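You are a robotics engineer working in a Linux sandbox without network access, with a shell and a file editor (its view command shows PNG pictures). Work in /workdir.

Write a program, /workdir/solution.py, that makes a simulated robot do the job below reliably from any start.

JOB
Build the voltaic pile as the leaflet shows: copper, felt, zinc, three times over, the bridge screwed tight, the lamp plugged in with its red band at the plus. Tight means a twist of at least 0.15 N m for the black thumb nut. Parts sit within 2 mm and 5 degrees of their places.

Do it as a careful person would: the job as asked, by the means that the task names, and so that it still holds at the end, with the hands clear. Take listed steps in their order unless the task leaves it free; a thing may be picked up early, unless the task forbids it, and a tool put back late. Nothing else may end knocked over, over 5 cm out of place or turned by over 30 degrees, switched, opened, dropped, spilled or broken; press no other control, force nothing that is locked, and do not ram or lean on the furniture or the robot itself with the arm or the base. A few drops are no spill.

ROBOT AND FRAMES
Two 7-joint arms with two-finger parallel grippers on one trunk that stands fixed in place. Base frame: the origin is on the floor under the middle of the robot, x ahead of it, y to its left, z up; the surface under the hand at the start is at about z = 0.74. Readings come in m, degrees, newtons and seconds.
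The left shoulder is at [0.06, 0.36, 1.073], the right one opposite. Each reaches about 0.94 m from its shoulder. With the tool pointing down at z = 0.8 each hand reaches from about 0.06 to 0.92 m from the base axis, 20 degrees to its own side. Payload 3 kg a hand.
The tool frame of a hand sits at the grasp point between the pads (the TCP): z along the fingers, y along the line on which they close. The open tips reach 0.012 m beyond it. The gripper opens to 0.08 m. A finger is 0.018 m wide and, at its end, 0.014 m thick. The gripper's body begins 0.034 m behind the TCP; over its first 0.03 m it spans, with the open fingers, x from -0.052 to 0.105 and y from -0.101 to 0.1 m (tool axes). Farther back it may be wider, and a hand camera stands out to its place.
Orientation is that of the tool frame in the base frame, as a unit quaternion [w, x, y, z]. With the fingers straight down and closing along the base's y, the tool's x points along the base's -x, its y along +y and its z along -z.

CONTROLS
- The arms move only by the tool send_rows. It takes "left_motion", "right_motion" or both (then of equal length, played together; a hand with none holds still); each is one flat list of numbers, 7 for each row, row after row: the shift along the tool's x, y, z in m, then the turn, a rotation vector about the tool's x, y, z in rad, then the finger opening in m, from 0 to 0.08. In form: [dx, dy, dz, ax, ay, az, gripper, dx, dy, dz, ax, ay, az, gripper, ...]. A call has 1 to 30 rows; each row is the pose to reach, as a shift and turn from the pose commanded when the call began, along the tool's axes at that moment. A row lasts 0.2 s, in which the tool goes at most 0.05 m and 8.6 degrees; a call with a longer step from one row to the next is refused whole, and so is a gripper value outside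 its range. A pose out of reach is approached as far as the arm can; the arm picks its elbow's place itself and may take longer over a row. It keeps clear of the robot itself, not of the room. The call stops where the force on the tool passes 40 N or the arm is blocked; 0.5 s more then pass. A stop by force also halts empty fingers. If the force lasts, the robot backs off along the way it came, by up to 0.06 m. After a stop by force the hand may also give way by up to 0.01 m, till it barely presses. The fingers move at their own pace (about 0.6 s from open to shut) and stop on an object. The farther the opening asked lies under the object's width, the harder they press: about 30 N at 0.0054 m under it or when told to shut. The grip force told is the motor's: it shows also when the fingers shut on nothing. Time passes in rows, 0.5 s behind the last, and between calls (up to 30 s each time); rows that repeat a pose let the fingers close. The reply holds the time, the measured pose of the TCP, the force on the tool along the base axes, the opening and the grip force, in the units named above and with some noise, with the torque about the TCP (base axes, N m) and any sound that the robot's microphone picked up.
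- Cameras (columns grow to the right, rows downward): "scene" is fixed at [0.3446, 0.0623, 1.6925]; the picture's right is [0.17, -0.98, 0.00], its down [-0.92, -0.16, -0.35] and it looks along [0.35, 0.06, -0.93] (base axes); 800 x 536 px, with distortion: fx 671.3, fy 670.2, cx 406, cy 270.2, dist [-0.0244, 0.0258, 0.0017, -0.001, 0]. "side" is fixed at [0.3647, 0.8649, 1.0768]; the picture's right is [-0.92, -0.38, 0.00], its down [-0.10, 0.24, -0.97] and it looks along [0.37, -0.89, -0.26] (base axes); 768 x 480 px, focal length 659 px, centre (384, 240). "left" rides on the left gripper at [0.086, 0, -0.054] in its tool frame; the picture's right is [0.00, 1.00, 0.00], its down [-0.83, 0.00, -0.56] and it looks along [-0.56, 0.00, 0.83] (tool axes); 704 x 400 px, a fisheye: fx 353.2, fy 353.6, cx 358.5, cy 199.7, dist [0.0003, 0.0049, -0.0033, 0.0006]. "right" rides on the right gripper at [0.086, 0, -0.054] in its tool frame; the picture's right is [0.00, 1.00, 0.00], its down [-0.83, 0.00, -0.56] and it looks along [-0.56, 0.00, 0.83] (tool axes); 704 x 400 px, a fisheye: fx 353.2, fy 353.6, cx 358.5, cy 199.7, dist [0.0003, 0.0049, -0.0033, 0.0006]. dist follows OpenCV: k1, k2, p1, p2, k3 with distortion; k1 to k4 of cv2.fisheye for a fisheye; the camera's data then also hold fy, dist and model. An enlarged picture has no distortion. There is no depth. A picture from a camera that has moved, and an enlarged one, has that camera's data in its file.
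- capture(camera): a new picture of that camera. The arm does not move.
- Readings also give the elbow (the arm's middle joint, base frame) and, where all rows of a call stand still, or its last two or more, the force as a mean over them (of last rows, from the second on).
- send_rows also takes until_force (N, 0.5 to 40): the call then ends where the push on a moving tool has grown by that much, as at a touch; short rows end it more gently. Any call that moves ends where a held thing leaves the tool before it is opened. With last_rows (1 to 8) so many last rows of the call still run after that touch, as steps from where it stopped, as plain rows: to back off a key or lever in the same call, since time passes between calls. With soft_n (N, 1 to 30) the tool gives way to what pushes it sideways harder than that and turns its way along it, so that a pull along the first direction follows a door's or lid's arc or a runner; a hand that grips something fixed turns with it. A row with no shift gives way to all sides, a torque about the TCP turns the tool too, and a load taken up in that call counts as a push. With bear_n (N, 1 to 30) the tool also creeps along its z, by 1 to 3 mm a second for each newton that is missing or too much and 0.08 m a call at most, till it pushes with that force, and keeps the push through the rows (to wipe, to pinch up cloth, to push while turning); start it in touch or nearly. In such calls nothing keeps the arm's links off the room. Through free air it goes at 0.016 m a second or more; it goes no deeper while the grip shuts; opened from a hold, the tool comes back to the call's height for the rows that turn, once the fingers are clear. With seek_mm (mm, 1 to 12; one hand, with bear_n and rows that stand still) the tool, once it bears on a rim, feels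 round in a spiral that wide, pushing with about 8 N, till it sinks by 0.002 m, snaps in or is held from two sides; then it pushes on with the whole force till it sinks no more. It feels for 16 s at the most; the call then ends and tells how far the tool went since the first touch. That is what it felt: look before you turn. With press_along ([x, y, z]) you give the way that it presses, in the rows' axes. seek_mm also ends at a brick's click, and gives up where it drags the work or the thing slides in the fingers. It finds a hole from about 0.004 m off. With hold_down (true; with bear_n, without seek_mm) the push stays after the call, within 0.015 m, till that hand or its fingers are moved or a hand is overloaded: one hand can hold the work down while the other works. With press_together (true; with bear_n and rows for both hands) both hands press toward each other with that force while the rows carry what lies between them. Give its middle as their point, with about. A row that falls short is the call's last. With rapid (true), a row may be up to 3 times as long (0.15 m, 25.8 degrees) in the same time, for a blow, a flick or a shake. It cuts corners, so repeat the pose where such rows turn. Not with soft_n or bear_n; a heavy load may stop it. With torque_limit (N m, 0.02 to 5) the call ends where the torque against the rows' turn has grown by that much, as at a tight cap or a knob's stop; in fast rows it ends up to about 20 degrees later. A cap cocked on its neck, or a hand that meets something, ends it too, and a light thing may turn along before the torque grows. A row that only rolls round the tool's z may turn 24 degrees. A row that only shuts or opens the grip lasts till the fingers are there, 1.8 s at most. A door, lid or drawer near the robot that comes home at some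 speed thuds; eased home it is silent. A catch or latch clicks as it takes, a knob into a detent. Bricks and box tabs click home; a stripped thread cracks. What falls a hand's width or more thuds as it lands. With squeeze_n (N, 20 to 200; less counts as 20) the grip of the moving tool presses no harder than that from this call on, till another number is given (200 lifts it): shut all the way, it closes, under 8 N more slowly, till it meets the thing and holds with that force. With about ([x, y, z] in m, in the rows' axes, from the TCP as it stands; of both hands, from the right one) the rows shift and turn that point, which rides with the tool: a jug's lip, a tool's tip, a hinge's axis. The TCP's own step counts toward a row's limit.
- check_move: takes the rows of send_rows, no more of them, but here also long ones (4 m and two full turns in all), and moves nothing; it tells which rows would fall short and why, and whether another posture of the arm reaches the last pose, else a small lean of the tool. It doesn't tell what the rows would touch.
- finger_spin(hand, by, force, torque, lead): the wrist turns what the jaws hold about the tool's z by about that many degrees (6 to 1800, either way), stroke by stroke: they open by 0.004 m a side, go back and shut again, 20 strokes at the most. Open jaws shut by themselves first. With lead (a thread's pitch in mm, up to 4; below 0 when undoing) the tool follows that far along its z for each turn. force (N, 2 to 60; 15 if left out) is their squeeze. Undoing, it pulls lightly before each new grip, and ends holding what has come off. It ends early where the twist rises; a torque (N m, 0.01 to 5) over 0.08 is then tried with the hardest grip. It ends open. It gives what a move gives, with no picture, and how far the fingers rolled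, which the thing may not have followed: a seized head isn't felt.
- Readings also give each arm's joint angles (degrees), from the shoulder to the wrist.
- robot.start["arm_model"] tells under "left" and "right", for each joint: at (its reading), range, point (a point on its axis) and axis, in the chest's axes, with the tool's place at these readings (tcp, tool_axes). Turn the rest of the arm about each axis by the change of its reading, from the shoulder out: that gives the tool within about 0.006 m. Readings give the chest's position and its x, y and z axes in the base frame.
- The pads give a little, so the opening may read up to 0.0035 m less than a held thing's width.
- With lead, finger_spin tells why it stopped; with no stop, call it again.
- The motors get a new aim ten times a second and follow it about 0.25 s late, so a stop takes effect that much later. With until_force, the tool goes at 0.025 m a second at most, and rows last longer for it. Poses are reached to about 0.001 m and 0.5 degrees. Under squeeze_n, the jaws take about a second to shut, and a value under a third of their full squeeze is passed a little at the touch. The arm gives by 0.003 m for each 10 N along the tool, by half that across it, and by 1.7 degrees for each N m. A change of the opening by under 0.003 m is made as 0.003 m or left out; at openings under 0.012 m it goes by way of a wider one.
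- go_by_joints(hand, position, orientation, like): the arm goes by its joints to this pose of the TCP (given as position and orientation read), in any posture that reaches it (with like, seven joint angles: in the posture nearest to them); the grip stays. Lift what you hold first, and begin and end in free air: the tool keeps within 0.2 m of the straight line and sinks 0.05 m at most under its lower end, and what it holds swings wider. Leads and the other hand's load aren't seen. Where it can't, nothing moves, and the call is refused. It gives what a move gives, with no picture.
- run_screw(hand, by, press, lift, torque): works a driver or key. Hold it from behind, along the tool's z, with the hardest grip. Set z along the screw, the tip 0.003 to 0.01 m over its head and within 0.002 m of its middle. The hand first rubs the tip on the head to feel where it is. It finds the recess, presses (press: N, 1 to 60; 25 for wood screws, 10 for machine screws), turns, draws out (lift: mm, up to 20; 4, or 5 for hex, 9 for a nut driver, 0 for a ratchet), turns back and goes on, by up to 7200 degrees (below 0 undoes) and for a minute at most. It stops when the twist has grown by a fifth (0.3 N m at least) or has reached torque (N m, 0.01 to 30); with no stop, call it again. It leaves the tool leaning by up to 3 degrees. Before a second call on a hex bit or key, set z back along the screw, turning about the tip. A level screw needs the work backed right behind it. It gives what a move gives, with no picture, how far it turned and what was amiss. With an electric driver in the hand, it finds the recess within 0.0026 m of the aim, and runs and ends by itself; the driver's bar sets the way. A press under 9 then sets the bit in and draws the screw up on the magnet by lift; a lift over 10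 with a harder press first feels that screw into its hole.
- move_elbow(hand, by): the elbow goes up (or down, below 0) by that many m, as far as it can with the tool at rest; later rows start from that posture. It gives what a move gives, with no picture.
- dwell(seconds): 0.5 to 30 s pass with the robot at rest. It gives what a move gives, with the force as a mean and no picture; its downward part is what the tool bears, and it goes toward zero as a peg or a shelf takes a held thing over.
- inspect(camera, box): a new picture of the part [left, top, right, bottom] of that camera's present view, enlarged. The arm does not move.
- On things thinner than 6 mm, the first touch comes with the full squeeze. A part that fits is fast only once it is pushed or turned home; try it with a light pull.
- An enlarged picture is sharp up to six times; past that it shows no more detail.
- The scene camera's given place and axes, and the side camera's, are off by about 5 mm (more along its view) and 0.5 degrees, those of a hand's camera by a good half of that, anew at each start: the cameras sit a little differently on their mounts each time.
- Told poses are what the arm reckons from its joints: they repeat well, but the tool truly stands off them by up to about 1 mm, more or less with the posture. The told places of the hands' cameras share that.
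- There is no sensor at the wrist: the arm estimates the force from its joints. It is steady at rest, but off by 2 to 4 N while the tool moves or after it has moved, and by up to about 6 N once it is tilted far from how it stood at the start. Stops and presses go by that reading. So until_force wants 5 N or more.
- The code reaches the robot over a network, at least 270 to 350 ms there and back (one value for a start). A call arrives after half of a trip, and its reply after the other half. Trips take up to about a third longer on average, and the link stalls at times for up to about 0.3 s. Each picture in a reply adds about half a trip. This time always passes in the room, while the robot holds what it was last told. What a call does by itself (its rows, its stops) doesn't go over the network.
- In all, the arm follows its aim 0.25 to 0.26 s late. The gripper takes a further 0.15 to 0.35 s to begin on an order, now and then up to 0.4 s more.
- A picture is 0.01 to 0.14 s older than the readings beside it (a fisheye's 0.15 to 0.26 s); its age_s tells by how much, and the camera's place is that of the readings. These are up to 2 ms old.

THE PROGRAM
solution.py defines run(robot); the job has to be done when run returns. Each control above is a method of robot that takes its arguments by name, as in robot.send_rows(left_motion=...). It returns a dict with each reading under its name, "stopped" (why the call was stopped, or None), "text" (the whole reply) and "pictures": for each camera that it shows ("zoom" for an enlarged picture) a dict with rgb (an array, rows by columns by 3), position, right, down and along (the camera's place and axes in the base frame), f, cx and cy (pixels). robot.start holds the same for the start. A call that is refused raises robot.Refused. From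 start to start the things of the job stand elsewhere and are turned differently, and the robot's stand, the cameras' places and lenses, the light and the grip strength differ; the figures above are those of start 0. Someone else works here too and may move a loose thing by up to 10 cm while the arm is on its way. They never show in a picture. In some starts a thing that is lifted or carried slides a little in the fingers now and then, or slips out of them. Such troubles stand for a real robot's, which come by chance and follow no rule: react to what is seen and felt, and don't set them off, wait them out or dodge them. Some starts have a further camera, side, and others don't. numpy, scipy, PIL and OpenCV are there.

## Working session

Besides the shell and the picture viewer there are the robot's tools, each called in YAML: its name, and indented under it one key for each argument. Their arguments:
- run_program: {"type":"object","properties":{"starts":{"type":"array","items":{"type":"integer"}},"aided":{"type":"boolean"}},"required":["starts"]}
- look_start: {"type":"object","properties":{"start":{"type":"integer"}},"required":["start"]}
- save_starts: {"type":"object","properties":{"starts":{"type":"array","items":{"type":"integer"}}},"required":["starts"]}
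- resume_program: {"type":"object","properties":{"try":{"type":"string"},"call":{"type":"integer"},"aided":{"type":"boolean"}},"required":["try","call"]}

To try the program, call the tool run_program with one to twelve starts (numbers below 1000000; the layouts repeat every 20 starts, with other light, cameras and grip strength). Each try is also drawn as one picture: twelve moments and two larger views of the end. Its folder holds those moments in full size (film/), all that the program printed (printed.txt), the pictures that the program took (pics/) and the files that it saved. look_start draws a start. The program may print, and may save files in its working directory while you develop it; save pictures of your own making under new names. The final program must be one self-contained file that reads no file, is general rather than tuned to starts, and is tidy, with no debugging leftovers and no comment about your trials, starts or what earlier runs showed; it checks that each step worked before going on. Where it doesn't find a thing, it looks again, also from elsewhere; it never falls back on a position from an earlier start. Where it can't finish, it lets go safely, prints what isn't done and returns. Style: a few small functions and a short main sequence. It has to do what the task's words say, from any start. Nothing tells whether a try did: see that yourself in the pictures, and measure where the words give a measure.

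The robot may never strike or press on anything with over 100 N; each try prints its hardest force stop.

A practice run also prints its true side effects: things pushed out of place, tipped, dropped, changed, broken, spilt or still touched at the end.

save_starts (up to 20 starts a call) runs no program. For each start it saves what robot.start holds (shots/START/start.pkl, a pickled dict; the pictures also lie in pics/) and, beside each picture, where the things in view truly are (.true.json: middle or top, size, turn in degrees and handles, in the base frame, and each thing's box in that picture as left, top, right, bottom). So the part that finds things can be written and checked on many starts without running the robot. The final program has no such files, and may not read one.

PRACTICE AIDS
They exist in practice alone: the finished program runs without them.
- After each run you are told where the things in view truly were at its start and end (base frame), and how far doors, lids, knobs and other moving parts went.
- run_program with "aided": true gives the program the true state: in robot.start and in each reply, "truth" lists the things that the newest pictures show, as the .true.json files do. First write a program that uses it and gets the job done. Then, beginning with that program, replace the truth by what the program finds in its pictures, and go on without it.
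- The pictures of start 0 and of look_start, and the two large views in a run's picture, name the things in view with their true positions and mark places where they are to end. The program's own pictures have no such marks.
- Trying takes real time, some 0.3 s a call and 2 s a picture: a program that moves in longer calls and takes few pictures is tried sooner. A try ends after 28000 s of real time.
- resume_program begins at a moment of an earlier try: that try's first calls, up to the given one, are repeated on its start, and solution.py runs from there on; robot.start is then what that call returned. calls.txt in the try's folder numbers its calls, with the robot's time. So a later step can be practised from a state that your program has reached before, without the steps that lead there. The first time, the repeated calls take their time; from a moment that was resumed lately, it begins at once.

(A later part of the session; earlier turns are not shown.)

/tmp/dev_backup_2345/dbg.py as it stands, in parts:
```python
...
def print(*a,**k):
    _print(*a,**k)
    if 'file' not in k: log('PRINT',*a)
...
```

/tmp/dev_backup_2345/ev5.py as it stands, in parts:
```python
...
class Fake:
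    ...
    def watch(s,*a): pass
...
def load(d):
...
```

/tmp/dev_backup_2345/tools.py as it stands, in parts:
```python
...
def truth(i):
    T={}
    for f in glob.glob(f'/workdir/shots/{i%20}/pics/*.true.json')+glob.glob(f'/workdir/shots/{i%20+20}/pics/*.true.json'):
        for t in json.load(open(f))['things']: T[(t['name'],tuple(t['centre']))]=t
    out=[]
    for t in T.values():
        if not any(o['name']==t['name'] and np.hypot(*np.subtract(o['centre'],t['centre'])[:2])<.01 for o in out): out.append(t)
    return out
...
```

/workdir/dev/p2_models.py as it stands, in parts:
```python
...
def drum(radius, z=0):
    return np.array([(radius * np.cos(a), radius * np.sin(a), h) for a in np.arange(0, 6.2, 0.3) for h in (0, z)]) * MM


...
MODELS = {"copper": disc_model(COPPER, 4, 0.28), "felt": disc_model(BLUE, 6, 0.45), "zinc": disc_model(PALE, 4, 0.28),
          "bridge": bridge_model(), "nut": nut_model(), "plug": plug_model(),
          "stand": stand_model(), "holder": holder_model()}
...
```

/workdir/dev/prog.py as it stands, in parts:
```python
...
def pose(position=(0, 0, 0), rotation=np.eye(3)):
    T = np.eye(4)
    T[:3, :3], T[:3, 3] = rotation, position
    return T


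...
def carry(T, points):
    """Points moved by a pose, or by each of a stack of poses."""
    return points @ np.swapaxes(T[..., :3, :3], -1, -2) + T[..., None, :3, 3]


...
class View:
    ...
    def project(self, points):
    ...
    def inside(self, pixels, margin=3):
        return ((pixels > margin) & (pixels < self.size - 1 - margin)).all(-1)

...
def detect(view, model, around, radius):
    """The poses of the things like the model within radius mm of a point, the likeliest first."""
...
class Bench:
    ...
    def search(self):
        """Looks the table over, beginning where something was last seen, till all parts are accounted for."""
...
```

```bash
cd /workdir/dev; cat p5_bench.py
```

```text
# ---------------------------------------------------------------- what stands and lies where

@dataclass(eq=False)
class Part:
    kind: str
    pose: np.ndarray
    quality: float = 1.0

    def has_strayed(self):
        model = MODELS[self.kind]
        return abs(model.level(self.pose) - model.levels[0]) > 2

    def overlaps(self, other):
        a, b = MODELS[self.kind], MODELS[other.kind]
        distance = np.hypot(*(a.centre(self.pose) - b.centre(other.pose))[:2]) / MM
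        return distance < 0.7 * (min(a.half[:2]) + min(b.half[:2]))


def leaflet_steps():
    """The parts in the order in which they go on, each with its seat on the stand."""
    steps, height = [], PLATE_TOP
    for kind in ("copper", "felt", "zinc") * 3:
        steps.append(Part(kind, shift(POST_X, 0, height)))
        height += 2 * MODELS[kind].half[2]
    steps.append(Part("bridge", shift((POST_X + STUD_X) / 2, 0, height)))
    steps += [Part("nut", shift(x, 0, height + 4)) for x in (POST_X, STUD_X)]
    return steps + [Part("plug", shift(SOCKET_X))]


class Relief:
    """The heights of the things on the table. Behind them the leaflet leans back from x = wall."""
    CORNER, CELL = np.array([0.1, -0.9]), 2 * MM

    def __init__(self, things, wall=2):
        heights = np.full((900, 550), TABLE, np.float32)
        for points in sorted(things, key=lambda points: points[:, 2].max()):
            cv2.fillConvexPoly(heights, cv2.convexHull(self.cells(points)), points[:, 2].max())
        slope = TABLE + 1.25 * (self.CORNER[0] + np.arange(550) * self.CELL - wall)
        heights = np.maximum(heights, slope.astype(np.float32))
        small, large = (cv2.getStructuringElement(cv2.MORPH_ELLIPSE, (n, n)) for n in (3, 7))
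        self.layers = [cv2.dilate(heights, small), cv2.dilate(heights, large), cv2.erode(heights, large)]

    def cells(self, points):
        return np.clip((points[..., :2] - self.CORNER) / self.CELL + 0.5, 0, (549, 899)).astype(np.int32)

    def room(self, poses, points):
        """For each pose, the least height of the points over the things (mm), taken a little wider than they are,
        much wider, and narrower."""
        points = carry(poses.astype(np.float32), points.astype(np.float32))
        col, row = np.moveaxis(self.cells(points), -1, 0)
        return [(points[..., 2] - layer[row, col]).min(-1) / MM for layer in self.layers]


class Bench:
    """The two arms, and all that they have seen."""

    def __init__(self, robot):
        self.arms = [Arm(robot, "left"), Arm(robot, "right")]
        self.todo, self.placed, self.loose, self.lost = leaflet_steps(), [], [], Counter()
        self.stand, self.holder, self.boards, self.pegs, self.wall = None, None, [], [], 1.0
        self.arm, self.aim, self.failed, self.tight = None, None, [], False
        self.last_seen = np.array([0.65, -0.4])

    def use(self, arm):
        for other in self.arms:
            if other is not arm:
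                other.park()
        self.arm = arm
        return arm

    def arm_for(self, point):
        return self.arms[int(point[1] < 0.1)]

    def get_ready(self):
        for arm in self.arms:
            self.use(arm).watch(np.array([0.47, 0.2 * arm.sign, TABLE]))
            arm.wood = arm.look().wood
            self.stand = keep_trying(lambda: calibrate(arm, self.find_stand(arm)), 3)
        self.search()
        self.note_boards()
        if self.holder is None:
            raise Mishap("the bridge isn't to be seen")
        self.use(self.arm_for(self.holder[:3, 3])).watch(self.holder[:3, 3], 170)
        self.check_holder(self.arm)

    def find_stand(self, arm):
        model = MODELS["stand"]
        for x, y, yaw in ((0.65, 0.08, 0), (0.6, -0.05, 30), (0.6, 0.2, -30), (0.5, 0.08, 0)):
            spot = np.array([x, y, TABLE])
            arm.watch(spot, 300, yaw)
            for T in map(levelled, detect(arm.look(), model, spot, 280)):
                T, share = best_fit(arm.look_at(model, T), model, T, np.array([3, 3, 3, 1, 1, 2]), enough=0.5)
                if share > 0.35:
                    return levelled(T)
        raise Mishap("the stand isn't to be seen")

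    def check_stand(self, arm):
        """Measures the stand anew, and looks for it if it is gone. Gives the motion from its old pose to the new."""
        model, old = MODELS["stand"], self.stand
        T, share = best_fit(arm.look_at(model, old), model, old, np.array([2, 2, 0.2, 0.05, 0.05, 1]), enough=0.35)
        self.stand = T if share > 0.3 else self.find_stand(arm)
        self.stand[2, 3] = old[2, 3]
        return self.stand @ inv(old)

    def check_holder(self, arm):
        """Measures the plug's holder anew, unless it is hidden. Gives the motion from its old pose to the new."""
        model, old = MODELS["holder"], self.holder
        T, share = best_fit(arm.look(old[:3, 3], 45), model, old, np.array([5, 5, 0.5, 0.05, 0.05, 3]))
        self.holder = T if share > 0.5 else old
        return self.holder @ inv(old)

    def free_spot(self, arm):
        """A pose of the hand, upright, over bare table."""
        spots = [np.array([x, y * arm.sign, TABLE]) for x in (0.47, 0.41) for y in (0.2, 0.1, 0.3)]
        relief = self.relief()
        spot = max(spots, key=lambda spot: relief.room(pose(spot), area(100))[1])
        return hand_pose(spot, arm.bearing(spot))

    def over_stand(self, x, height, arms):
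        """The arm that best reaches that point over the stand's middle line, and its pose with the jaws across it."""
        hands = [hand_pose((self.stand @ shift(x, 0, height))[:3, 3], heading(self.stand) + yaw) for yaw in (0, 180)]
        return min(product(arms, hands), key=lambda way: (way[0].strain(way[1]), abs(way[0].twist(way[1])[0])))

    def missing(self):
        known = [part.kind for part in self.loose] + [arm.load for arm in self.arms]
        return Counter(step.kind for step in self.todo) - Counter(known)

    def search(self):
        """Looks the table over, beginning where something was last seen, till all parts are accounted for."""
        inner = product((0.54, 0.73), (-0.32, -0.14, 0.04, 0.22, 0.4))
        outer = product((0.37, 0.63, 0.8), (-0.38, -0.22, -0.05, 0.13, 0.31, 0.5))
        for spots, yaw in (([self.last_seen] * bool(self.boards), 0), (inner, 0), (outer, 40)):
            for spot in sorted(spots, key=lambda spot: np.linalg.norm((spot - self.last_seen) * [1, 2])):
                self.lost &= self.missing()
                if self.missing() == self.lost:
                    return
                with suppress(Mishap):
                    self.scan(np.array([*spot, TABLE]), yaw)
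        self.lost = self.missing()

    def scan(self, spot, yaw):
        """Renews what is known of the loose parts round a spot."""
        arm = self.use(self.arm_for(spot))
        arm.watch(spot, yaw=yaw * -arm.sign)
        view, found = arm.look(spot, 150), []
        for kind in Counter(step.kind for step in self.todo):
            for T in detect(view, MODELS[kind], spot, 150):
                known = [part for part in self.loose
                         if part.kind == kind and apart(part.pose, T) < 6 and part.quality > 0.6]
                if known or self.on_post(T):
                    found += known
                else:
                    found += [part for part in [self.look_closely(kind, T)] if part.quality > 0.45]
        found += [part for part in self.loose if apart(part.pose, pose(spot)) > 90]
        self.loose = []
        for part in sorted(found, key=lambda part: -part.quality):
            if self.missing()[part.kind] and not any(map(part.overlaps, self.loose)):
                self.loose.append(part)

    def look_closely(self, kind, T):
        """The part as an enlarged picture shows it at or near the pose."""
        model, floor = MODELS[kind], Relief([carry(self.stand, block(110, 60)), *self.boards])
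        view = self.arm.look_at(model, T)
        T, quality = identify(view, model, T)
        while floor.room(T, model.body())[2] < -0.3:     # a picture tells the distance least well
            T = shift(*unit(view.pose[:3, 3] - T[:3, 3]) / 2) @ T
        return Part(kind, T, quality)

    def on_post(self, T):
        return any(apart(T, self.stand @ shift(x)) < 15 for x in (POST_X, STUD_X))

    def note_boards(self):
        """The boards, their pegs and the plug's holder are where the parts first lie on them."""
        for part in self.loose:
            foot = pose([*part.pose[:2, 3], TABLE])
            if part.kind == "bridge":
                foot = foot @ turn("z", (heading(part.pose) + 90) % 180 - 90)
                self.holder = foot @ shift(-119, -4.5, HOLDER_TOP) @ turn("z", 90)
                self.boards.append(carry(foot @ shift(-50, 15), block(111, 91, BOARD_TOP)))
                self.boards.append(carry(self.holder, block(15, 22)))
                self.pegs += [carry(foot @ shift(x), block(3.5, 17, 23)) for x in (-26.5, 21.5)]
            elif part.kind in ("copper", "felt", "zinc"):
                self.boards.append(carry(foot, block(38, 38, BOARD_TOP)))
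                self.pegs.append(carry(foot, drum(11, 21)))
        self.wall = max([points[:, 0].max() + 0.012 for points in self.boards] + [self.stand[0, 3] + 0.11])

    def relief(self, without=None):
        things = [carry(self.stand, block(110, 60)), carry(self.stand @ shift(STUD_X), drum(8, 46.5))]
        things += [carry(self.stand @ shift(x), drum(4, POST_TOP)) for x in (POST_X, STUD_X)]
        things += [carry(self.stand @ step.pose, solid) for step in self.placed for solid in solids(step.kind)]
        things += [carry(part.pose, solid) for part in self.loose if part is not without for solid in solids(part.kind)]
        wall = max([self.wall] + [part.pose[0, 3] + 0.022 for part in [*self.loose, without] if part])
        return Relief(things + self.boards + self.pegs, wall)


def keep_trying(action, times):
    for _ in range(times - 1):
        try:
            return action()
        except Mishap as mishap:
            print(f"Trying again: {mishap}.")
    return action()


# ---------------------------------------------------------------- choosing hands and grips

def grips(kind):
    """The ways to hold a part: poses of the tool in the part's frame, and how little each one is liked."""
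    model, ways = MODELS[kind], []

    def add(jaws, lean, bite, aside=0.0, dislike=0.0):     # the fingertips go bite mm past the part's middle
        grip = shift(*model.middle) @ jaws @ turn("y", 180 + lean) @ shift(aside, 0, bite - 12)
        ways.append((grip, dislike + 0.2 * abs(bite - 3.5) + abs(aside) / 5 + abs(jaws[0, 3]) / MM / 20))

    if kind == "plug":
        for yaw, lean, bite in product(range(0, 360, 90), range(0, 360, 10), (5.5, 3, 0.5)):
            add(turn("z", yaw), lean, bite, dislike=yaw % 180 > 0)
        for roll, lean in product((90, -90), range(0, 360, 15)):     # by its rim, clear of the lamp and the pins
            add(turn("x", roll), lean, -max(5.5, 3.5 + 9.5 * abs(np.cos(np.radians(lean)))))
    else:
        holds = {"bridge": [shift(x) for x in (0, -5, 5, -38, 38)], "nut": [np.eye(4), turn("y", 180)]}
        for jaws, lean in product(holds.get(kind, [np.eye(4)]), range(-50, 60, 10)):
            low = (model.half[2] - 1 - 4 * abs(np.sin(np.radians(lean)))) / np.cos(np.radians(lean))
            bite, aside = (3.5, 3) if kind == "nut" else (4, 5)
            add(jaws, lean, bite)
            add(jaws, lean, min(bite - 1, low), aside * np.sign(lean))     # with the tips' corners, off a flat top
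    if kind == "nut":
        for roll, bite in product((90, -90), (7, 3)):     # by its faces
            add(turn("x", roll), 0, bite, dislike=2)
    return map(np.array, zip(*ways))


def jaws_for(kind, grip):
    """The opening that clears the part."""
    return np.ptp(grip[..., :3, 1] @ MODELS[kind].body().T, axis=-1) / MM + 8


class Route:
    """The ways to get a part to its seat. It may be put down and taken anew on the bare table in front,
    to change hands or the grip, and the plug also upright in its holder."""

    def __init__(self, bench, step, source=None):
        self.bench, self.kind, self.relief = bench, step.kind, bench.relief(source)
        tips = (0, 10, -10) if step.kind == "nut" else (0,)     # set down tipped, a nut falls onto its side or collar
        yaws = range(0, 360, max(MODELS[step.kind].symmetry, 15))
        self.turns = np.array([turn("z", yaw) @ turn("y", tip) for tip, yaw in product(tips, yaws)])
        self.tipped = np.where(self.turns[:, 2, 2:3] < 0.99, np.inf, 0)
        self.names, self.stops = map(np.array, zip(*self.possible_stops(step)))
        self.grips, dislikes = grips(step.kind)
        costs = np.array([self.stop_costs(arm, self.grips) for arm in bench.arms])     # arm, stop, turn, grip
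        put, take = costs.min(2), (costs + self.tipped).min(2)
        self.to_go = np.where(self.names == "seat", 0, np.inf)
        for _ in range(4):
            self.in_hand = (put + self.to_go[:, None]).min(1) + dislikes
            self.to_go = np.minimum(self.to_go, 6 + (take + self.in_hand[:, None]).min((0, 2)))

    def possible_stops(self, step):
        """The names and poses of the places where the part can be let go, its seat first."""
        model = MODELS[step.kind]
        seat = step.pose if step.kind in ("nut", "plug") else shift(step.pose[0, 3] / MM, 0, POST_TOP - ON_POST)
        stops = [("seat", self.bench.stand @ seat)]
        if step.kind == "plug":
            stops += [("holder", self.bench.holder @ shift(z=3) @ turn("z", yaw)) for yaw in (0, 180)]
        lying = [turn("z", yaw) @ rest for rest in model.rests for yaw in model.turnings(rest, 30)]
        for y in (-0.18, 0.03, 0.24):
            spots = [pose((x, y, TABLE)) for x in (0.47, 0.41)]
            free = [spot for spot in spots if self.relief.room(spot, area(60))[1] > -1]
            stops += [("table", spot @ T) for spot, T in product(free[:1], lying) if model.level(spot @ T) < 1]
        return stops

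    def costs(self, arm, places, grips):
        """How awkward it is to hold the part at each place, in each of its like turns, with each grip."""
        hands = places[:, None, None] @ self.turns[:, None] @ grips
        costs = arm.strain(hands)
        jaws = np.broadcast_to(jaws_for(self.kind, grips).round(), costs.shape)
        for opening in np.unique(jaws):
            open_to = np.isfinite(costs) & (jaws == opening)
            close, wide, _ = self.relief.room(hands[open_to], hand_shape(opening))
            costs[open_to] += np.where(close > 0.4, 2 * ramp(wide, 0.4, -2) + 0.5 * ramp(wide, 4, 0), np.inf)
        failures = [(np.linalg.norm(hands[..., :3, 3] - T[:3, 3], axis=-1) < 20 * MM)
                    & (angle(hands[..., :3, 0], T[:3, 0]) < 25) for side, T in self.bench.failed if side == arm.side]
        return costs + 3 * sum(failures) ** 2

    def stop_costs(self, arm, grips):
        costs = self.costs(arm, self.stops, grips) + 2 * np.isinf(self.tipped)
        tilt = angle(grips[:, :3, 2], -Z)
        centred = np.linalg.norm(grips[:, :2, 3], axis=1) < 2 * MM
        costs[0] += np.where((tilt < 4) & centred if self.kind == "nut" else tilt < 32, self.tipped, np.inf)
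        return costs

    def best_pick(self, part):
        """The cost, the arm and the grip for taking the part from where it lies."""
        costs = np.array([self.costs(arm, part.pose[None], self.grips)[0] for arm in self.bench.arms])
        costs += self.in_hand[:, None] + self.tipped
        arm, copy, grip = np.unravel_index(costs.argmin(), costs.shape)
        return costs.min(), self.bench.arms[arm], self.turns[copy] @ self.grips[grip]

    def best_stop(self, arm):
        """Where the part in the hand should go next: the stop's name and the part's pose there."""
        costs = self.stop_costs(arm, inv(arm.held)[None])[..., 0] + self.to_go[:, None]
        stop, copy = np.unravel_index(costs.argmin(), costs.shape)
        return (self.names[stop], self.stops[stop] @ self.turns[copy]) if np.isfinite(costs.min()) else (None, None)
```

```bash
cd /workdir/dev; cat p6_job.py; cat dbg.py; cat summ.py
```

```text
# ---------------------------------------------------------------- taking and putting down

def pick_up(bench, step):
    """Takes a part for this step, with the hand and the grip that serve best."""
    bench.search()
    routes = {part: Route(bench, step, part) for part in bench.loose if part.kind == step.kind}
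    if not routes:
        bench.lost.clear()
        raise Mishap(f"no {step.kind} is to be seen")
    part = min(routes, key=lambda part: routes[part].best_pick(part)[0] - 100 * part.has_strayed())
    route, bench.last_seen = routes[part], part.pose[:2, 3]
    bench.loose.remove(part)
    for yaw in (0, 40, -40, 0):
        cost, arm, grip = route.best_pick(part)
        if np.isfinite(cost):
            bench.aim = arm.side, part.pose @ grip
            bench.use(arm).travel(shift(z=60) @ part.pose @ grip, jaws_for(step.kind, grip))
        else:
            bench.use(bench.arm_for(part.pose[:3, 3])).watch(part.pose[:3, 3], 150, yaw, 0)
        expected, part = part.pose, bench.look_closely(step.kind, part.pose)
        if part.quality < 0.27:
            raise Mishap(f"the {step.kind} is no longer where it was")
        part.pose = MODELS[step.kind].turned_like(part.pose, expected)
        if np.isfinite(cost) and (gap(expected, part.pose) < (4, 6)).all():
            return close_on(arm, part, grip)
    raise Mishap(f"no hand can take the {step.kind} where it lies")


def close_on(arm, part, grip):
    model, hand, width = MODELS[part.kind], part.pose @ grip, arm.jaws - 8
    arm.move(shift(z=25) @ hand, 20, until_force=15)
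    if not arm.move(hand, 5, until_force=8) and gap(arm.pose, hand)[0] > 2:
        arm.rise(30)
        raise Mishap(f"the hand met something on its way to the {part.kind}")
    arm.grip(0)
    if not (-11 if part.kind == "felt" else -4.5) < arm.opening - width < 2:
        arm.grip(width + 8)
        raise Mishap(f"the fingers didn't close well on the {part.kind}")
    arm.load, arm.held, arm.width = part.kind, inv(arm.pose) @ part.pose, arm.opening
    if model.symmetry == 1:
        arm.held = arm.held @ turn("z", heading(inv(arm.held)))
    arm.held[1, 3] -= model.centre(arm.held)[1]
    arm.rise(20, 5)


def check_load(arm):
    """Measures how the part sits between the fingers. Tells whether it was seen."""
    model = MODELS[arm.load].squashed(arm.opening + 0.3) if arm.load == "felt" else MODELS[arm.load]
    expected, axes = arm.pose @ arm.held, arm.pose[:3, :3]
    view = arm.look_at(model, expected)
    T, share = best_fit(view, model, expected, np.array([3, 0.7, 3, 0.5, 8, 0.5]), axes)
    unturned = fit(view, model, pose(T[:3, 3], expected[:3, :3]), (1, 0.7, 1, 0.05, 0.05, 0.05), axes=axes)
    if gap(expected, T)[1] < 4 and unturned[1] > share - 0.05:
        T, share = unturned
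    seen = min(share, paint_match(view, model, T)[1]) > 0.35
    arm.held = inv(arm.pose) @ T if seen else arm.held
    return seen


def hover(bench, arm, step):
    """Brings the part over its next stop and measures both. Gives the stop's name and the part's pose there."""
    above = shift(z=49)
    for slack in (1, 1, 1.5, 2):
        name, place = Route(bench, step).best_stop(arm)
        if name is None:
            break
        bench.aim = arm.side, place @ inv(arm.held)
        arm.travel(above @ place @ inv(arm.held))
        if not check_load(arm):
            break
        if name == "seat":
            place = bench.check_stand(arm) @ place
        elif name == "holder":
            place = bench.check_holder(arm) @ place
        if (gap(arm.pose, above @ place @ inv(arm.held)) / slack < (3 if arm.load == "nut" else 6, 4)).all():
            return name, place
    return None, None


def approach(arm, hand, height):
    """Goes down in two stages, so that the arm settles just short of that height over the hand's pose."""
    for more in (15, 3):
        if not arm.move(shift(z=height + more) @ hand, 8, until_force=12):
            arm.rise(20)
            raise Mishap(f"the {arm.load} met something too soon")


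def thread(arm, hand, at_least):
    """Lowers the part to the hand's pose. If it sticks more than at_least mm short, feels for the way in."""
    arm.move(hand, 3, until_force=10)
    for _ in range(2):
        if arm.height_over(hand) > at_least:
            arm.press(6, 3, seek_mm=2)
    if arm.height_over(hand) > at_least:
        arm.rise(25, 5)
        raise Mishap(f"the {arm.load} caught on the way in")


def lay_down(bench, arm, place=None):
    """Puts the part on the table, at the given pose or else on any free spot."""
    hand = place @ inv(arm.held) if place is not None else bench.free_spot(arm)
    arm.travel(shift(z=12 - (arm.underside(hand) - TABLE) / MM) @ hand)
    arm.rise(-13, 1, until_force=6)
    T = levelled(arm.pose @ arm.held, 30)
    bench.loose.append(Part(arm.load, shift(z=-MODELS[arm.load].level(T)) @ T))
    arm.let_go()


def stand_in_holder(bench, arm, place):
    hand = place @ inv(arm.held)
    approach(arm, hand, PIN - 3)
    thread(arm, hand, 4)
    arm.let_go()
    bench.loose.append(Part("plug", shift(z=-3) @ place))


# ---------------------------------------------------------------- building

def slip_on(bench, arm, step, hand):
    """Threads a disc or the bridge on, and takes it as far down as the hand can go."""
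    approach(arm, hand, ON_POST)
    if step.kind == "felt":     # the grip pinches its hole, so it slides down by itself
        thread(arm, hand, 4)
    else:
        depths = np.arange(0, POST_TOP - ON_POST - step.pose[2, 3] / MM, 0.5)
        hands = np.array([shift(z=-depth) @ hand for depth in depths])
        depth = depths[bench.relief().room(hands, hand_shape(arm.opening + 6))[0] > 2.5].max(initial=0)
        thread(arm, shift(z=-depth) @ hand, depth + 1)
    arm.let_go()


def screw_on(bench, arm, step, hand):
    approach(arm, hand, THREAD)
    arm.move(shift(z=3) @ hand, 1.5, until_force=6)
    bench.tight = tighten(arm, hand)


def tighten(arm, hand):
    """Runs the nut down, lightly at first, till the full twist has twice failed to turn it. Tells whether it has."""
    height, firm = arm.height_over(hand), 0
    for _ in range(12):
        rolled, hard = arm.spin(15 if height > 1.5 else 40)
        height = max(0, height - rolled / 360 * PITCH)
        firm += hard and rolled < 25 and height < 1.5
        if firm == 2:
            return True
        arm.move(shift(z=height) @ hand, 5, until_force=10)
    return False


def plug_in(bench, arm, step, hand):
    approach(arm, hand, PIN)
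    thread(arm, hand, PIN - 2)
    for force, sideways in ((28, 4), (30, 2)):
        arm.press(force, 12, soft_n=sideways)
        if "snap" in arm.reply.get("heard", ""):
            break
    arm.let_go()


def drive_home(bench, step):
    """Finishes a part that has stuck short of its seat: turns a nut on, pushes anything else with the fingertips."""
    x, z = POST_X if step.kind == "bridge" else step.pose[0, 3] / MM, step.pose[2, 3] / MM
    height = {"nut": z + 17, "plug": 24}.get(step.kind, max(z + 2 * MODELS[step.kind].half[2] + 12, POST_TOP - 32))
    arm, hand = bench.over_stand(x, height, bench.arms)
    bench.use(arm).travel(shift(z=POST_TOP + 45 - height) @ hand)
    hand = bench.check_stand(arm) @ hand
    arm.travel(shift(z=POST_TOP + 16 - height) @ hand, 38 if step.kind == "nut" else 14)
    reached = arm.move(hand, 1.5, until_force=30 if step.kind == "plug" else 12)
    bench.tight = step.kind == "nut" and reached and tighten(arm, hand)


def is_seated(bench, step):
    """Looks, from up to three sides, whether the part sits on the stand as it should."""
    model, arm = MODELS[step.kind], bench.arm
    arm.rise(max(0, 65 + 20 * (step.kind == "plug") - arm.height_over(bench.stand @ step.pose)))
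    for yaw in (None, -30, 40):
        if yaw:
            arm.watch((bench.stand @ step.pose)[:3, 3], 170, yaw * arm.sign, 0)
            bench.check_stand(arm)
        seat = bench.stand @ step.pose
        view = arm.look_at(model, seat)
        T, share = fit(view, model, seat, (0.7, 0.7, 3, 1, 1, 2), (4, 2.5, 1.5, 1, 0.6))
        if min(share, paint_match(view, model, T)[1]) > 0.42 and apart(T, seat) < 4 and abs(difference(seat, T)[2]) < 3:
            return bench.tight or step.kind != "nut"
    return False


def has_arrived(bench, step):
    """Tells whether a part that has just left the hand is in its place. If it lies nowhere else, it is driven home."""
    bench.last_seen, missing = bench.arm.pose[:2, 3], bench.missing()[step.kind]
    if missing == bench.lost[step.kind] or apart(bench.arm.pose, bench.stand @ step.pose) > 80:
        return False
    if attempt(is_seated, bench, step):
        return True
    bench.search()
    if bench.missing()[step.kind] < missing:
        return False
    for _ in range(2):
        attempt(drive_home, bench, step)
        if attempt(is_seated, bench, step):
            return True
    raise Mishap(f"the {step.kind} is neither in its place nor anywhere else to be seen")


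def advance(bench, step):
    """Takes the part one stop further: to its seat on the stand, or to where it can be gripped better."""
    arm = bench.arm
    name, place = hover(bench, arm, step)
    if name == "seat":
        {"nut": screw_on, "plug": plug_in}.get(step.kind, slip_on)(bench, arm, step, place @ inv(arm.held))
    else:
        (stand_in_holder if name == "holder" else lay_down)(bench, arm, place)


def attempt(action, bench, step):
    """Gives the action's result; a mishap is told, and the pose that led to it is avoided from then on."""
    try:
        return action(bench, step)
    except Mishap as mishap:
        print(f"Step {len(bench.placed) + 1}: {mishap}.")
        bench.failed += [bench.aim] if bench.aim else []


def install(bench, step):
    """Does one step of the leaflet; after a mishap it is taken up again from how things then lie."""
    bench.failed, bench.tight = [], False
    for _ in range(14):
        if not bench.arm.load:
            attempt(pick_up, bench, step)
        if bench.arm.load:
            attempt(advance, bench, step)
            if has_arrived(bench, step):
                return
    raise Mishap(f"the {step.kind} wouldn't go on")


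def draw_nearer(bench):
    """Slides the stand a little toward the robot by its stud, if its sockets are out of easy reach."""
    sockets = (bench.stand @ shift(SOCKET_X, 0, 20))[:3, 3]
    if min(arm.strain(hand_pose(sockets, arm.bearing(sockets))) for arm in bench.arms) < 3.2:
        return
    arm, hand = bench.over_stand(STUD_X, 33, [bench.arm_for(bench.holder[:3, 3])])
    bench.use(arm).travel(shift(z=77) @ hand, 32)
    hand = bench.check_stand(arm) @ hand
    arm.travel(shift(z=50) @ hand, 32)
    if arm.move(hand, 8, until_force=8):
        arm.grip(0)
        way = shift(*unit((arm.shoulder - sockets) * [1, 1, 0]) * 38)
        arm.move(way @ arm.pose, 4, until_force=25)
        bench.stand = way @ bench.stand
        arm.grip(32)
    arm.rise(75)
    bench.check_stand(arm)


def clear_hands(bench):
    for arm in sorted(bench.arms, key=lambda arm: -arm.pose[0, 3]):
        with suppress(Mishap):
            if arm.load:
                lay_down(bench, arm)
        with suppress(Mishap):
            arm.park()


def run(robot):
    bench = Bench(robot)
    try:
        bench.get_ready()
        with suppress(Mishap):
            draw_nearer(bench)
        while bench.todo:
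            install(bench, bench.todo[0])
            bench.placed.append(bench.todo.pop(0))
    except (Mishap, robot.Refused) as mishap:
        print(f"Giving up: {mishap}.")
    clear_hands(bench)
    print("Not done: " + ", ".join(step.kind for step in bench.todo) + "." if bench.todo else "The pile is built.")


# ==== debug harness
import sys,functools,time as _t
np.set_printoptions(suppress=True,precision=2,linewidth=250)
_truth=[]; _log=[None]; _n=[0]; _clock=[0,0]
def log(*a):
    if _log[0] is None: _log[0]=open('log.txt','w')
    print(f'[{_clock[1]} {_clock[0]:.0f}s]',*a,file=_log[0],flush=True)
def show(T): return f"{(T[:3,3]*1e3).round(1)} y{heading(T):.1f} t{angle(T[:3,2],Z):.1f}"
def _name(m): return next((k for k,v in MODELS.items() if v.half==m.half and v.spots==m.spots),'?')
def _overlay(view,model,T,tag):
    im=np.clip(view.image,0,255).astype(np.uint8).copy()
    p,o,vis=edge_points(view,model.edges,T)
    for u in view.project(p)[vis]:
        if abs(u).max()<5000: cv2.circle(im,(int(round(u[0]*16)),int(round(u[1]*16))),16,(0,255,0),-1,cv2.LINE_AA,4)
    cv2.imwrite(f'o{_clock[1]:03d}_{tag}.jpg',im[...,::-1])
def _wrapfit(f):
    def g(view,model,start,*a,**k):
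        T,q=f(view,model,start,*a,**k); who=sys._getframe(1).f_code.co_name
        if who not in('settle','best_fit','calibrate','look_closely','identify'):
            pm=paint_match(view,model,T)[1] if model.paint is not None else 0
            log('  fit',who,_name(model),show(T),f'q{q:.2f} p{pm:.2f} d',difference(start,T).round(1)); _overlay(view,model,T,f'{who}_{_name(model)}_{q:.2f}')
        return T,q
    return g
fit,best_fit=map(_wrapfit,(fit,best_fit))
_lc=Bench.look_closely; _la=Arm.look_at; _lastview=[None]
def _la2(s,*a): _lastview[0]=_la(s,*a); return _lastview[0]
Arm.look_at=_la2
def look_closely(b,kind,T):
    model=MODELS[kind]; p=_lc(b,kind,T); view=_lastview[0]; who=sys._getframe(1).f_code.co_name
    U,q=(p.pose,p.quality) if p else (T,0)
    log('  fit',who,kind,show(U),f'q{q:.2f} p{paint_match(view,model,U)[1]:.2f} d',difference(T,model.turned_like(U,T)).round(1)); _overlay(view,model,U,f'{who}_{kind}_{q:.2f}')
    return p
Bench.look_closely=look_closely
_print=print
def print(*a,**k):
    _print(*a,**k)
    if 'file' not in k: log('PRINT',*a)
class _Spy:
    def __init__(s,r): s.r=r; s.start=r.start; s.Refused=r.Refused
    def __getattr__(s,name):
        def call(**k):
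            out=getattr(s.r,name)(**k); _clock[1]+=1; _clock[0]=out.get('clock',_clock[0])
            side=k.get('hand') or ('left' if 'left_motion' in k else 'right' if 'right_motion' in k else None)
            if 'truth' in out: _truth[:]=[out['truth']]
            if side:
                f=sys._getframe(1); names=[]
                while f and len(names)<6:
                    if f.f_code.co_name not in('_send2','send','move','<genexpr>','reach','rise','<lambda>'): names.append(f.f_code.co_name)
                    f=f.f_back
                log(side[0].upper(),'<'.join(names[:2]),np.round(np.array(out[side+'_position'])*1e3,1),'F',out[side+'_ft_force'],'o',round(out[side+'_opening']*1e3,1),out[side+'_grasp_force'],{a:b for a,b in k.items() if 'motion' not in a and a not in('hand','press_along')} or '',(out['stopped'] or '')[:110],out.get('heard',''),out.get('fingers rolled',''),'E%.0f'%(out[side+'_elbow'][1]*1e3))
            return out
        return call
_run=run
def run(robot):
    t0=_t.process_time(); _run(_Spy(robot)); log('cpu',_t.process_time()-t0)
_bp=Route.best_pick; _bs=Route.best_stop
def _bs2(s,arm):
    n,T=_bs(s,arm); log('STOP',s.kind,n,T is not None and show(T@inv(arm.held))); return n,T
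Route.best_stop=_bs2
_inst=install
def install(b,step):
    log('==== step',len(b.placed)+1,step.kind); return _inst(b,step)
import sys,glob,re,numpy as np
for d in sorted(glob.glob(f'/workdir/runs/{sys.argv[1]}*'),key=lambda s:(s.split('/')[-1][:3],int(s.split('start')[1]))):
    L=open(d+'/log.txt').read().split('\n'); print('##',d.split('/')[-1],L[-2][:40],'minE',min(int(m) for l in L for m in re.findall(r' E(-?\d+)$',l)))
    step='';spins=[]
    for l in L:
        if '====' in l: step=l.split('step')[1]
        show=False
        if 'PRINT' in l and 'built' not in l: show=True
        if 'STOP' in l and ' seat ' not in l: show=True
        if 'stopped in' in l and not any(w in l for w in('screw_on','thread<plug_in','lay_down')): show=True
        if 'seek_mm' in l or 'draw_nearer' in l: show=True
        if 'press<plug_in' in l and 'snap' not in l: show=True
        m=re.search(r'fit (\w+) (\w+) .* q([\d.]+) p([\d.]+) d \[(.*)\]',l)
        if m and m[1] not in('scan',):
            dd=np.array(m[5].split(),float)
            if float(m[3])<.55 or np.linalg.norm(dd[:3])>(5 if m[1] in('pick_up','check_holder') else 3) or abs(dd[3:]).max()>5: show=True
        if "'by': 1800" in l: spins.append(re.search(r'(\d+)\.0 E',l)[1]+('T' if 'twist' in l else 'H' if 'too hard' in l else ''))
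        if 'is_seated<' in l and spins and spins[-1]!='|': spins.append('|')
        if show: print('  ',step[:9].strip(),re.sub(r'\s+',' ',l.replace('the commanded pose is now the measured one','').replace('the force on the tool changed by as much as was asked','FORCE'))[:int(sys.argv[2]) if len(sys.argv)>2 else 150])
    print('   spins',' '.join(spins))
```

```bash
cd /workdir/dev; cat e16.py; cat e15.py | head -40; cat tools.py | head -50; grep -n "scan\|find_stand" ../runs/049_start135/log.txt | head -50 | cut -c1-170
```

```text
import pickle,numpy as np,cv2
rows=sum([pickle.load(open(f'/tmp/col_{x}.pkl','rb')) for x in 'ab'],[])
im=np.full((700,1600,3),255,np.uint8)
for d,n,k,who,R,l,r,y,c in rows:
    col={'copper':(0,0,255),'board':(0,150,0),'brass ':(255,0,0)}[k]
    for ox,u in((0,r+y),(800,y-r)):
        cv2.circle(im,(int(ox+200+u*500),int(350-l*400)),2 if k=='board' else 4,col,-1 if c>.5 else 1)
for ox in(0,800):
    for u in(0,.2,.4): cv2.line(im,(int(ox+200+u*500),0),(int(ox+200+u*500),700),(150,150,150))
for l in(0,.2): cv2.line(im,(0,int(350-l*400)),(1600,int(350-l*400)),(150,150,150))
cv2.imwrite('/workdir/v/a.png',im)
for x in rows:
    if x[2]!='board' and x[8]<.5 and x[6]+x[7]>0 and x[5]>-.6: print(*x[:4],np.round(x[4:],2).tolist())
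print(len(rows))
from ev5 import *
rows=[]
for d in sorted(sum([glob.glob(f'../runs/{r}*') for r in sys.argv[1].split(',')],[])):
    L,ps,view=load(d); i=int(d.split('start')[1]); TT=truth(i%20)
    n1=int(re.search(r'\[(\d+) \d+s\] ==== step 1 ',L)[1])
    items=[]
    for n in ps:
        if 30<n<=n1:
            for t in TT:
                if t['name'] in('copper disc','brass bridge'): items.append((n,t['name'][:6],P.pose(np.array(t['centre'])+[0,0,.002])@P.turn('z',t['yaw']),'survey'))
                if t['name']=='copper disc': items.append((n,'board',P.pose(np.array(t['centre'])+[0,0,-.011]),'survey'))
    for n,who,k,xyz,yaw in re.findall(r'\[(\d+) \d+s\]\s+fit (pick_up|check_load|is_seated) (copper|bridge) \[(.*?)\] y(\S+)',L):
        items.append((int(n),'copper' if k=='copper' else 'brass ',P.pose(np.array(xyz.split(),float)/1e3+[0,0,.004])@P.turn('z',float(yaw)),who))
    cache={}
    for n,k,T,who in items:
        if n not in cache:
            v=view(n); l,r,y=P.tones(v.image); r=r-v.wood[0]; y=y-v.wood[1]
            wooden=(abs(r-.05)<.12)&(abs(y-.08)<.17); l=l-np.median(l[wooden] if wooden.any() else l); cache={n:(v,l,r,y)}
        v,l,r,y=cache[n]
        pts=P.drum(13) if k=='copper' else P.drum(32) if k=='board' else np.array([(x,yy,0) for x in range(-26,27,6) for yy in(-5,5)])/1e3
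        px=v.project(P.carry(T,pts))
        if not v.inside(px).all(): continue
        a,b=px[:,1].astype(int),px[:,0].astype(int)
        rows.append((d[8:],n,k,who,np.median(v.image[a,b,0]),np.median(l[a,b]),np.median(r[a,b]),np.median(y[a,b]),v.colours[P.BRASS if k=='brass ' else P.COPPER,a,b].mean()))
pickle.dump(rows,open(f'/tmp/col_{sys.argv[2]}.pkl','wb'))
import cv2,numpy as np,pickle,glob,sys
def sheet(ims,cols,out='v/a.png',w=None):
    if w: ims=[cv2.resize(i,(w,int(i.shape[0]*w/i.shape[1])),interpolation=cv2.INTER_AREA if w<i.shape[1] else cv2.INTER_CUBIC) for i in ims]
    H=max(i.shape[0] for i in ims);W=max(i.shape[1] for i in ims)
    ims=[cv2.copyMakeBorder(np.ascontiguousarray(i),0,H-i.shape[0],0,W-i.shape[1],cv2.BORDER_CONSTANT) for i in ims]
    while len(ims)%cols: ims.append(ims[0]*0)
    cv2.imwrite('/workdir/'+out,np.vstack([np.hstack(ims[i:i+cols]) for i in range(0,len(ims),cols)])[...,::-1])
def load(run):
    return pickle.load(open(glob.glob(f'/workdir/runs/{run}*/**/log.pkl',recursive=True)[0],'rb'))
from lib0 import project,rz,ry,Rot
def ortho(pic,O,R,xr,yr,res):
    xs=np.arange(xr[0],xr[1]+1e-9,res);ys=np.arange(yr[1],yr[0]-1e-9,-res)
    X,Y=np.meshgrid(xs,ys);P=np.array(O)+np.stack([X,Y,0*X],-1).reshape(-1,3)@R.T
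    u=project(pic,P).reshape(*X.shape,2).astype('f4')
    return cv2.remap(pic['rgb'],u[...,0],u[...,1],cv2.INTER_CUBIC)
def grid(im,xr,yr,res,step=.01):
    im=im.copy()
    for x in np.arange(np.ceil(xr[0]/step-1e-6)*step,xr[1],step):
        c=int(round((x-xr[0])/res)); im[::4,c]=(0,255,255); cv2.putText(im,'%d'%round(x*1e3),(c+1,10),0,.35,(0,255,0))
    for y in np.arange(np.ceil(yr[0]/step-1e-6)*step,yr[1],step):
        r=min(int(round((yr[1]-y)/res)),len(im)-1); im[r,::4]=(0,255,255); cv2.putText(im,'%d'%round(y*1e3),(0,r-1),0,.35,(0,255,0))
    return im
import json
def truth(i):
    T={}
    for f in glob.glob(f'/workdir/shots/{i%20}/pics/*.true.json')+glob.glob(f'/workdir/shots/{i%20+20}/pics/*.true.json'):
        for t in json.load(open(f))['things']: T[(t['name'],tuple(t['centre']))]=t
    out=[]
    for t in T.values():
        if not any(o['name']==t['name'] and np.hypot(*np.subtract(o['centre'],t['centre'])[:2])<.01 for o in out): out.append(t)
    return out
def overlay(view,items,text=''):
    import prog as P
    im=np.clip(view.image,0,255).astype(np.uint8).copy()
    for model,T in items:
        p,o,vis=P.edge_points(view,model.edges,T)
        for u in view.project(p)[vis]:
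            if abs(u).max()<5000: cv2.circle(im,(int(round(u[0]*16)),int(round(u[1]*16))),10,(0,255,0),-1,cv2.LINE_AA,4)
    return im
def crop(im,u,r,text=''):
    im=cv2.resize(cv2.getRectSubPix(im,(2*r,2*r),tuple(map(float,u))),(300,300),interpolation=cv2.INTER_CUBIC); cv2.putText(im,text,(3,15),0,.5,(255,255,0),1); return im
def runsheet(run,pat='',cols=3,w=450,sl=slice(None)):
    f=[x for x in sorted(glob.glob(f'/workdir/runs/{run}*/o[0-9]*.jpg')) if pat in x.split('/')[-1]][sl]
    ims=[cv2.imread(x)[...,::-1].copy() for x in f]
    for i,x in zip(ims,f): cv2.putText(i,x.split('/')[-1][:-4],(5,22),0,.8,(255,255,0),2)
    sheet(ims,cols,w=w)
if __name__=='__main__':
    a=sys.argv[1:]+['']*5
    runsheet(a[0],a[1],int(a[2] or 3),int(a[3] or 450),eval('slice('+(a[4] or 'None')+')'))
def pics(run):
4:[6 9s]   fit find_stand stand [626.   25.5 760.2] y-172.4 t0.2 q0.99 p0.90 d [ 0.4  0.3  0.2 -0.   0.2 -0. ]
15:[24 45s]   fit find_stand stand [627.2  28.6 758.5] y-172.3 t0.2 q1.00 p0.87 d [ 0.5  0.5 -1.5  0.1 -0.1  0. ]
24:[39 73s]   fit scan copper [ 692.8 -169.9  756.5] y4.2 t0.0 q0.94 p1.00 d [ 0.2  0.1  0.   0.  -0.  -0. ]
25:[40 73s]   fit scan bridge [ 745.6 -235.7  756.5] y2.5 t0.0 q0.86 p1.00 d [ 0.1 -0.  -0.  -0.  -0.   0. ]
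26:[41 73s]   fit scan nut [ 688.1 -292.1  748. ] y-2.2 t0.0 q0.85 p0.95 d [ 0.4 -0.9  8.  -0.   0.   0. ]
27:[42 73s]   fit scan nut [ 782.3 -297.   748. ] y6.2 t0.0 q0.82 p0.93 d [-0.  -0.1  0.   0.   0.  -0. ]
30:[47 88s]   fit scan felt [ 764.5 -166.6  756.5] y-4.2 t0.0 q0.87 p0.99 d [0.1 0.  0.  0.  0.  0. ]
31:[48 88s]   fit scan zinc [ 620.8 -172.9  756.5] y5.6 t0.0 q0.59 p0.71 d [ 0.   0.1 -0.  -0.   0.   0. ]
33:[51 98s]   fit scan zinc [ 620.7 -172.8  756.5] y4.9 t0.0 q0.95 p0.98 d [ 0.1  0.  -0.   0.   0.   0. ]
34:[52 98s]   fit scan plug [ 528.4 -155.8  750.5] y-34.0 t90.0 q0.98 p1.00 d [ 0.1  0.   0.  -0.   0.   0.4]
36:[55 114s]   fit scan nut [635.2 -15.8 772.5] y-82.5 t90.0 q0.06 p0.18 d [ 1.4  1.3 12.   0.   0.   0.3]
38:[58 122s]   fit scan nut [523.5  57.3 772.3] y98.0 t79.6 q0.21 p1.00 d [-0.6  0.1 11.8 10.2  1.8 -0.6]
41:[62 142s]   fit scan copper [748.1 297.3 756.5] y-16.8 t0.0 q0.93 p1.00 d [ 0.1  0.1  0.  -0.  -0.  -0. ]
42:[63 142s]   fit scan copper [602.4 221.3 753.4] y12.0 t37.6 q0.41 p0.56 d [-1.3 -0.4 -3.1 -1.7 37.6 -0.9]
43:[64 142s]   fit scan felt [747.9 221.4 756.5] y-10.8 t0.0 q0.91 p0.99 d [ 0.1  0.  -0.   0.   0.   0. ]
44:[65 142s]   fit scan zinc [675.9 221.5 756.4] y-7.3 t0.0 q0.99 p0.99 d [ 0.   0.1 -0.1  0.  -0.   0.1]
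45:[66 142s]   fit scan zinc [676.1 297.5 756.5] y-7.3 t0.0 q0.93 p1.00 d [ 0.1  0.  -0.  -0.  -0.   0. ]
46:[67 142s]   fit scan zinc [867.3 186.4 756.5] y-2.9 t0.0 q0.23 p0.98 d [ 0.2 -4.9  0.  -0.  -0.  -0.2]
48:[70 153s]   fit scan felt [604.2 298.1 756.5] y-3.2 t0.0 q0.95 p0.99 d [ 0.1 -0.   0.   0.  -0.  -0. ]
50:[73 159s]   fit scan copper [710.6 525.  756.5] y1.5 t0.0 q0.15 p0.84 d [ 1.3  2.5 -3.5 -0.  -0.   0. ]
52:[76 164s]   fit scan copper [576.1 536.6 756.5] y13.1 t0.0 q0.23 p0.95 d [ 0.3  0.4  0.  -0.  -0.  -0. ]
58:[85 184s]   fit scan nut [ 283.3 -349.5  760.5] y151.5 t90.0 q0.22 p0.98 d [ 0.1  0.3 -0.   0.   0.   0.8]
59:[86 184s]   fit scan nut [ 286.8 -269.8  760.5] y170.9 t90.0 q0.20 p0.90 d [ 0.3 -0.4 -0.   0.   0.  -1.3]
65:[97 236s]   fit scan nut [727.8 -29.8 778.2] y98.3 t74.5 q0.27 p0.99 d [-0.7 -1.6  4.9  0.7 -0.2 -0.5]
67:[100 249s]   fit scan nut [268.6 -82.1 772.5] y-4.3 t90.0 q0.16 p0.96 d [ 4.1  0.9 12.   0.   0.  -2.3]
70:[104 265s]   fit scan copper [604.  222.2 756.5] y1.0 t0.0 q0.88 p0.95 d [ 0.   0.1 -0.  -0.  -0.   0. ]
71:[105 265s]   fit scan nut [626.6  79.9 760. ] y3.3 t0.0 q0.21 p0.90 d [ 0.1 -0.1 -0.   0.   0.  -0. ]
72:[106 265s]   fit scan nut [541.3  80.7 772.4] y-109.6 t90.0 q0.17 p0.94 d [ 3.4  3.6 11.9 -0.   0.   1. ]
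331:[331 957s]   fit scan nut [ 763.9 -276.4  748. ] y-7.8 t0.0 q0.83 p0.95 d [-1.5 -0.2 -0.3 -0.6  5.7 -0. ]
```

```bash
cd /workdir/dev; export OMP_NUM_THREADS=1; cp -r /workdir/dev /tmp/dev_backup_0040 2>/dev/null
cat > e17.py <<'EOF'
# copper and zinc detection on the survey pictures of whole runs
from ev5 import *
out=[]
for d in sorted(sum([glob.glob(f'../runs/{r}*') for r in sys.argv[1].split(',')],[])):
    L,ps,view=load(d); i=int(d.split('start')[1]); TT=truth(i%20)
    n1=int(re.search(r'\[(\d+) \d+s\] ==== step 1 ',L)[1])
    for n,xyz in re.findall(r'\[(\d+) \d+s\] [LR] .*watch.*?\[(.*?)\]',L)[:0]: pass
    for n in ps:
        if not 36<n<=n1: continue
        v=view(n)
        # a survey picture is one that spans about 30 cm
        c=v.pose[:3,3]+v.pose[:3,2]*(P.TABLE-v.pose[2,3])/v.pose[2,2]
        span=np.linalg.norm(c-v.pose[:3,3])*v.size[0]/v.focal[0]
        if span<.24: continue
        D=P.detect(v,P.MODELS['copper'],c,150)
        cop=[np.array(t['centre']) for t in TT if t['name']=='copper disc']
        vis=[p for p in cop if np.hypot(*(p-c)[:2])<.14 and v.inside(v.project(P.carry(P.pose(p),P.drum(22)))).all()]
        hit=sum(any(np.hypot(*(T[:3,3]-p)[:2])<.005 and T[2,2]>.99 for T in D) for p in vis)
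        false=[T for T in D if all(np.hypot(*(T[:3,3]-p)[:2])>.015 for p in cop)]
        out.append((len(vis),hit,len(false)))
        if hit<len(vis): print(d[8:],n,len(vis),hit)
print(np.sum(out,0),len(out))
EOF
(time python3 e17.py 045,046,049) 2>&1 | tail -30
```

```text
049_start135 69 1 0
[83 82  6] 194

real	0m41.868s
user	0m37.868s
sys	0m0.708s
```

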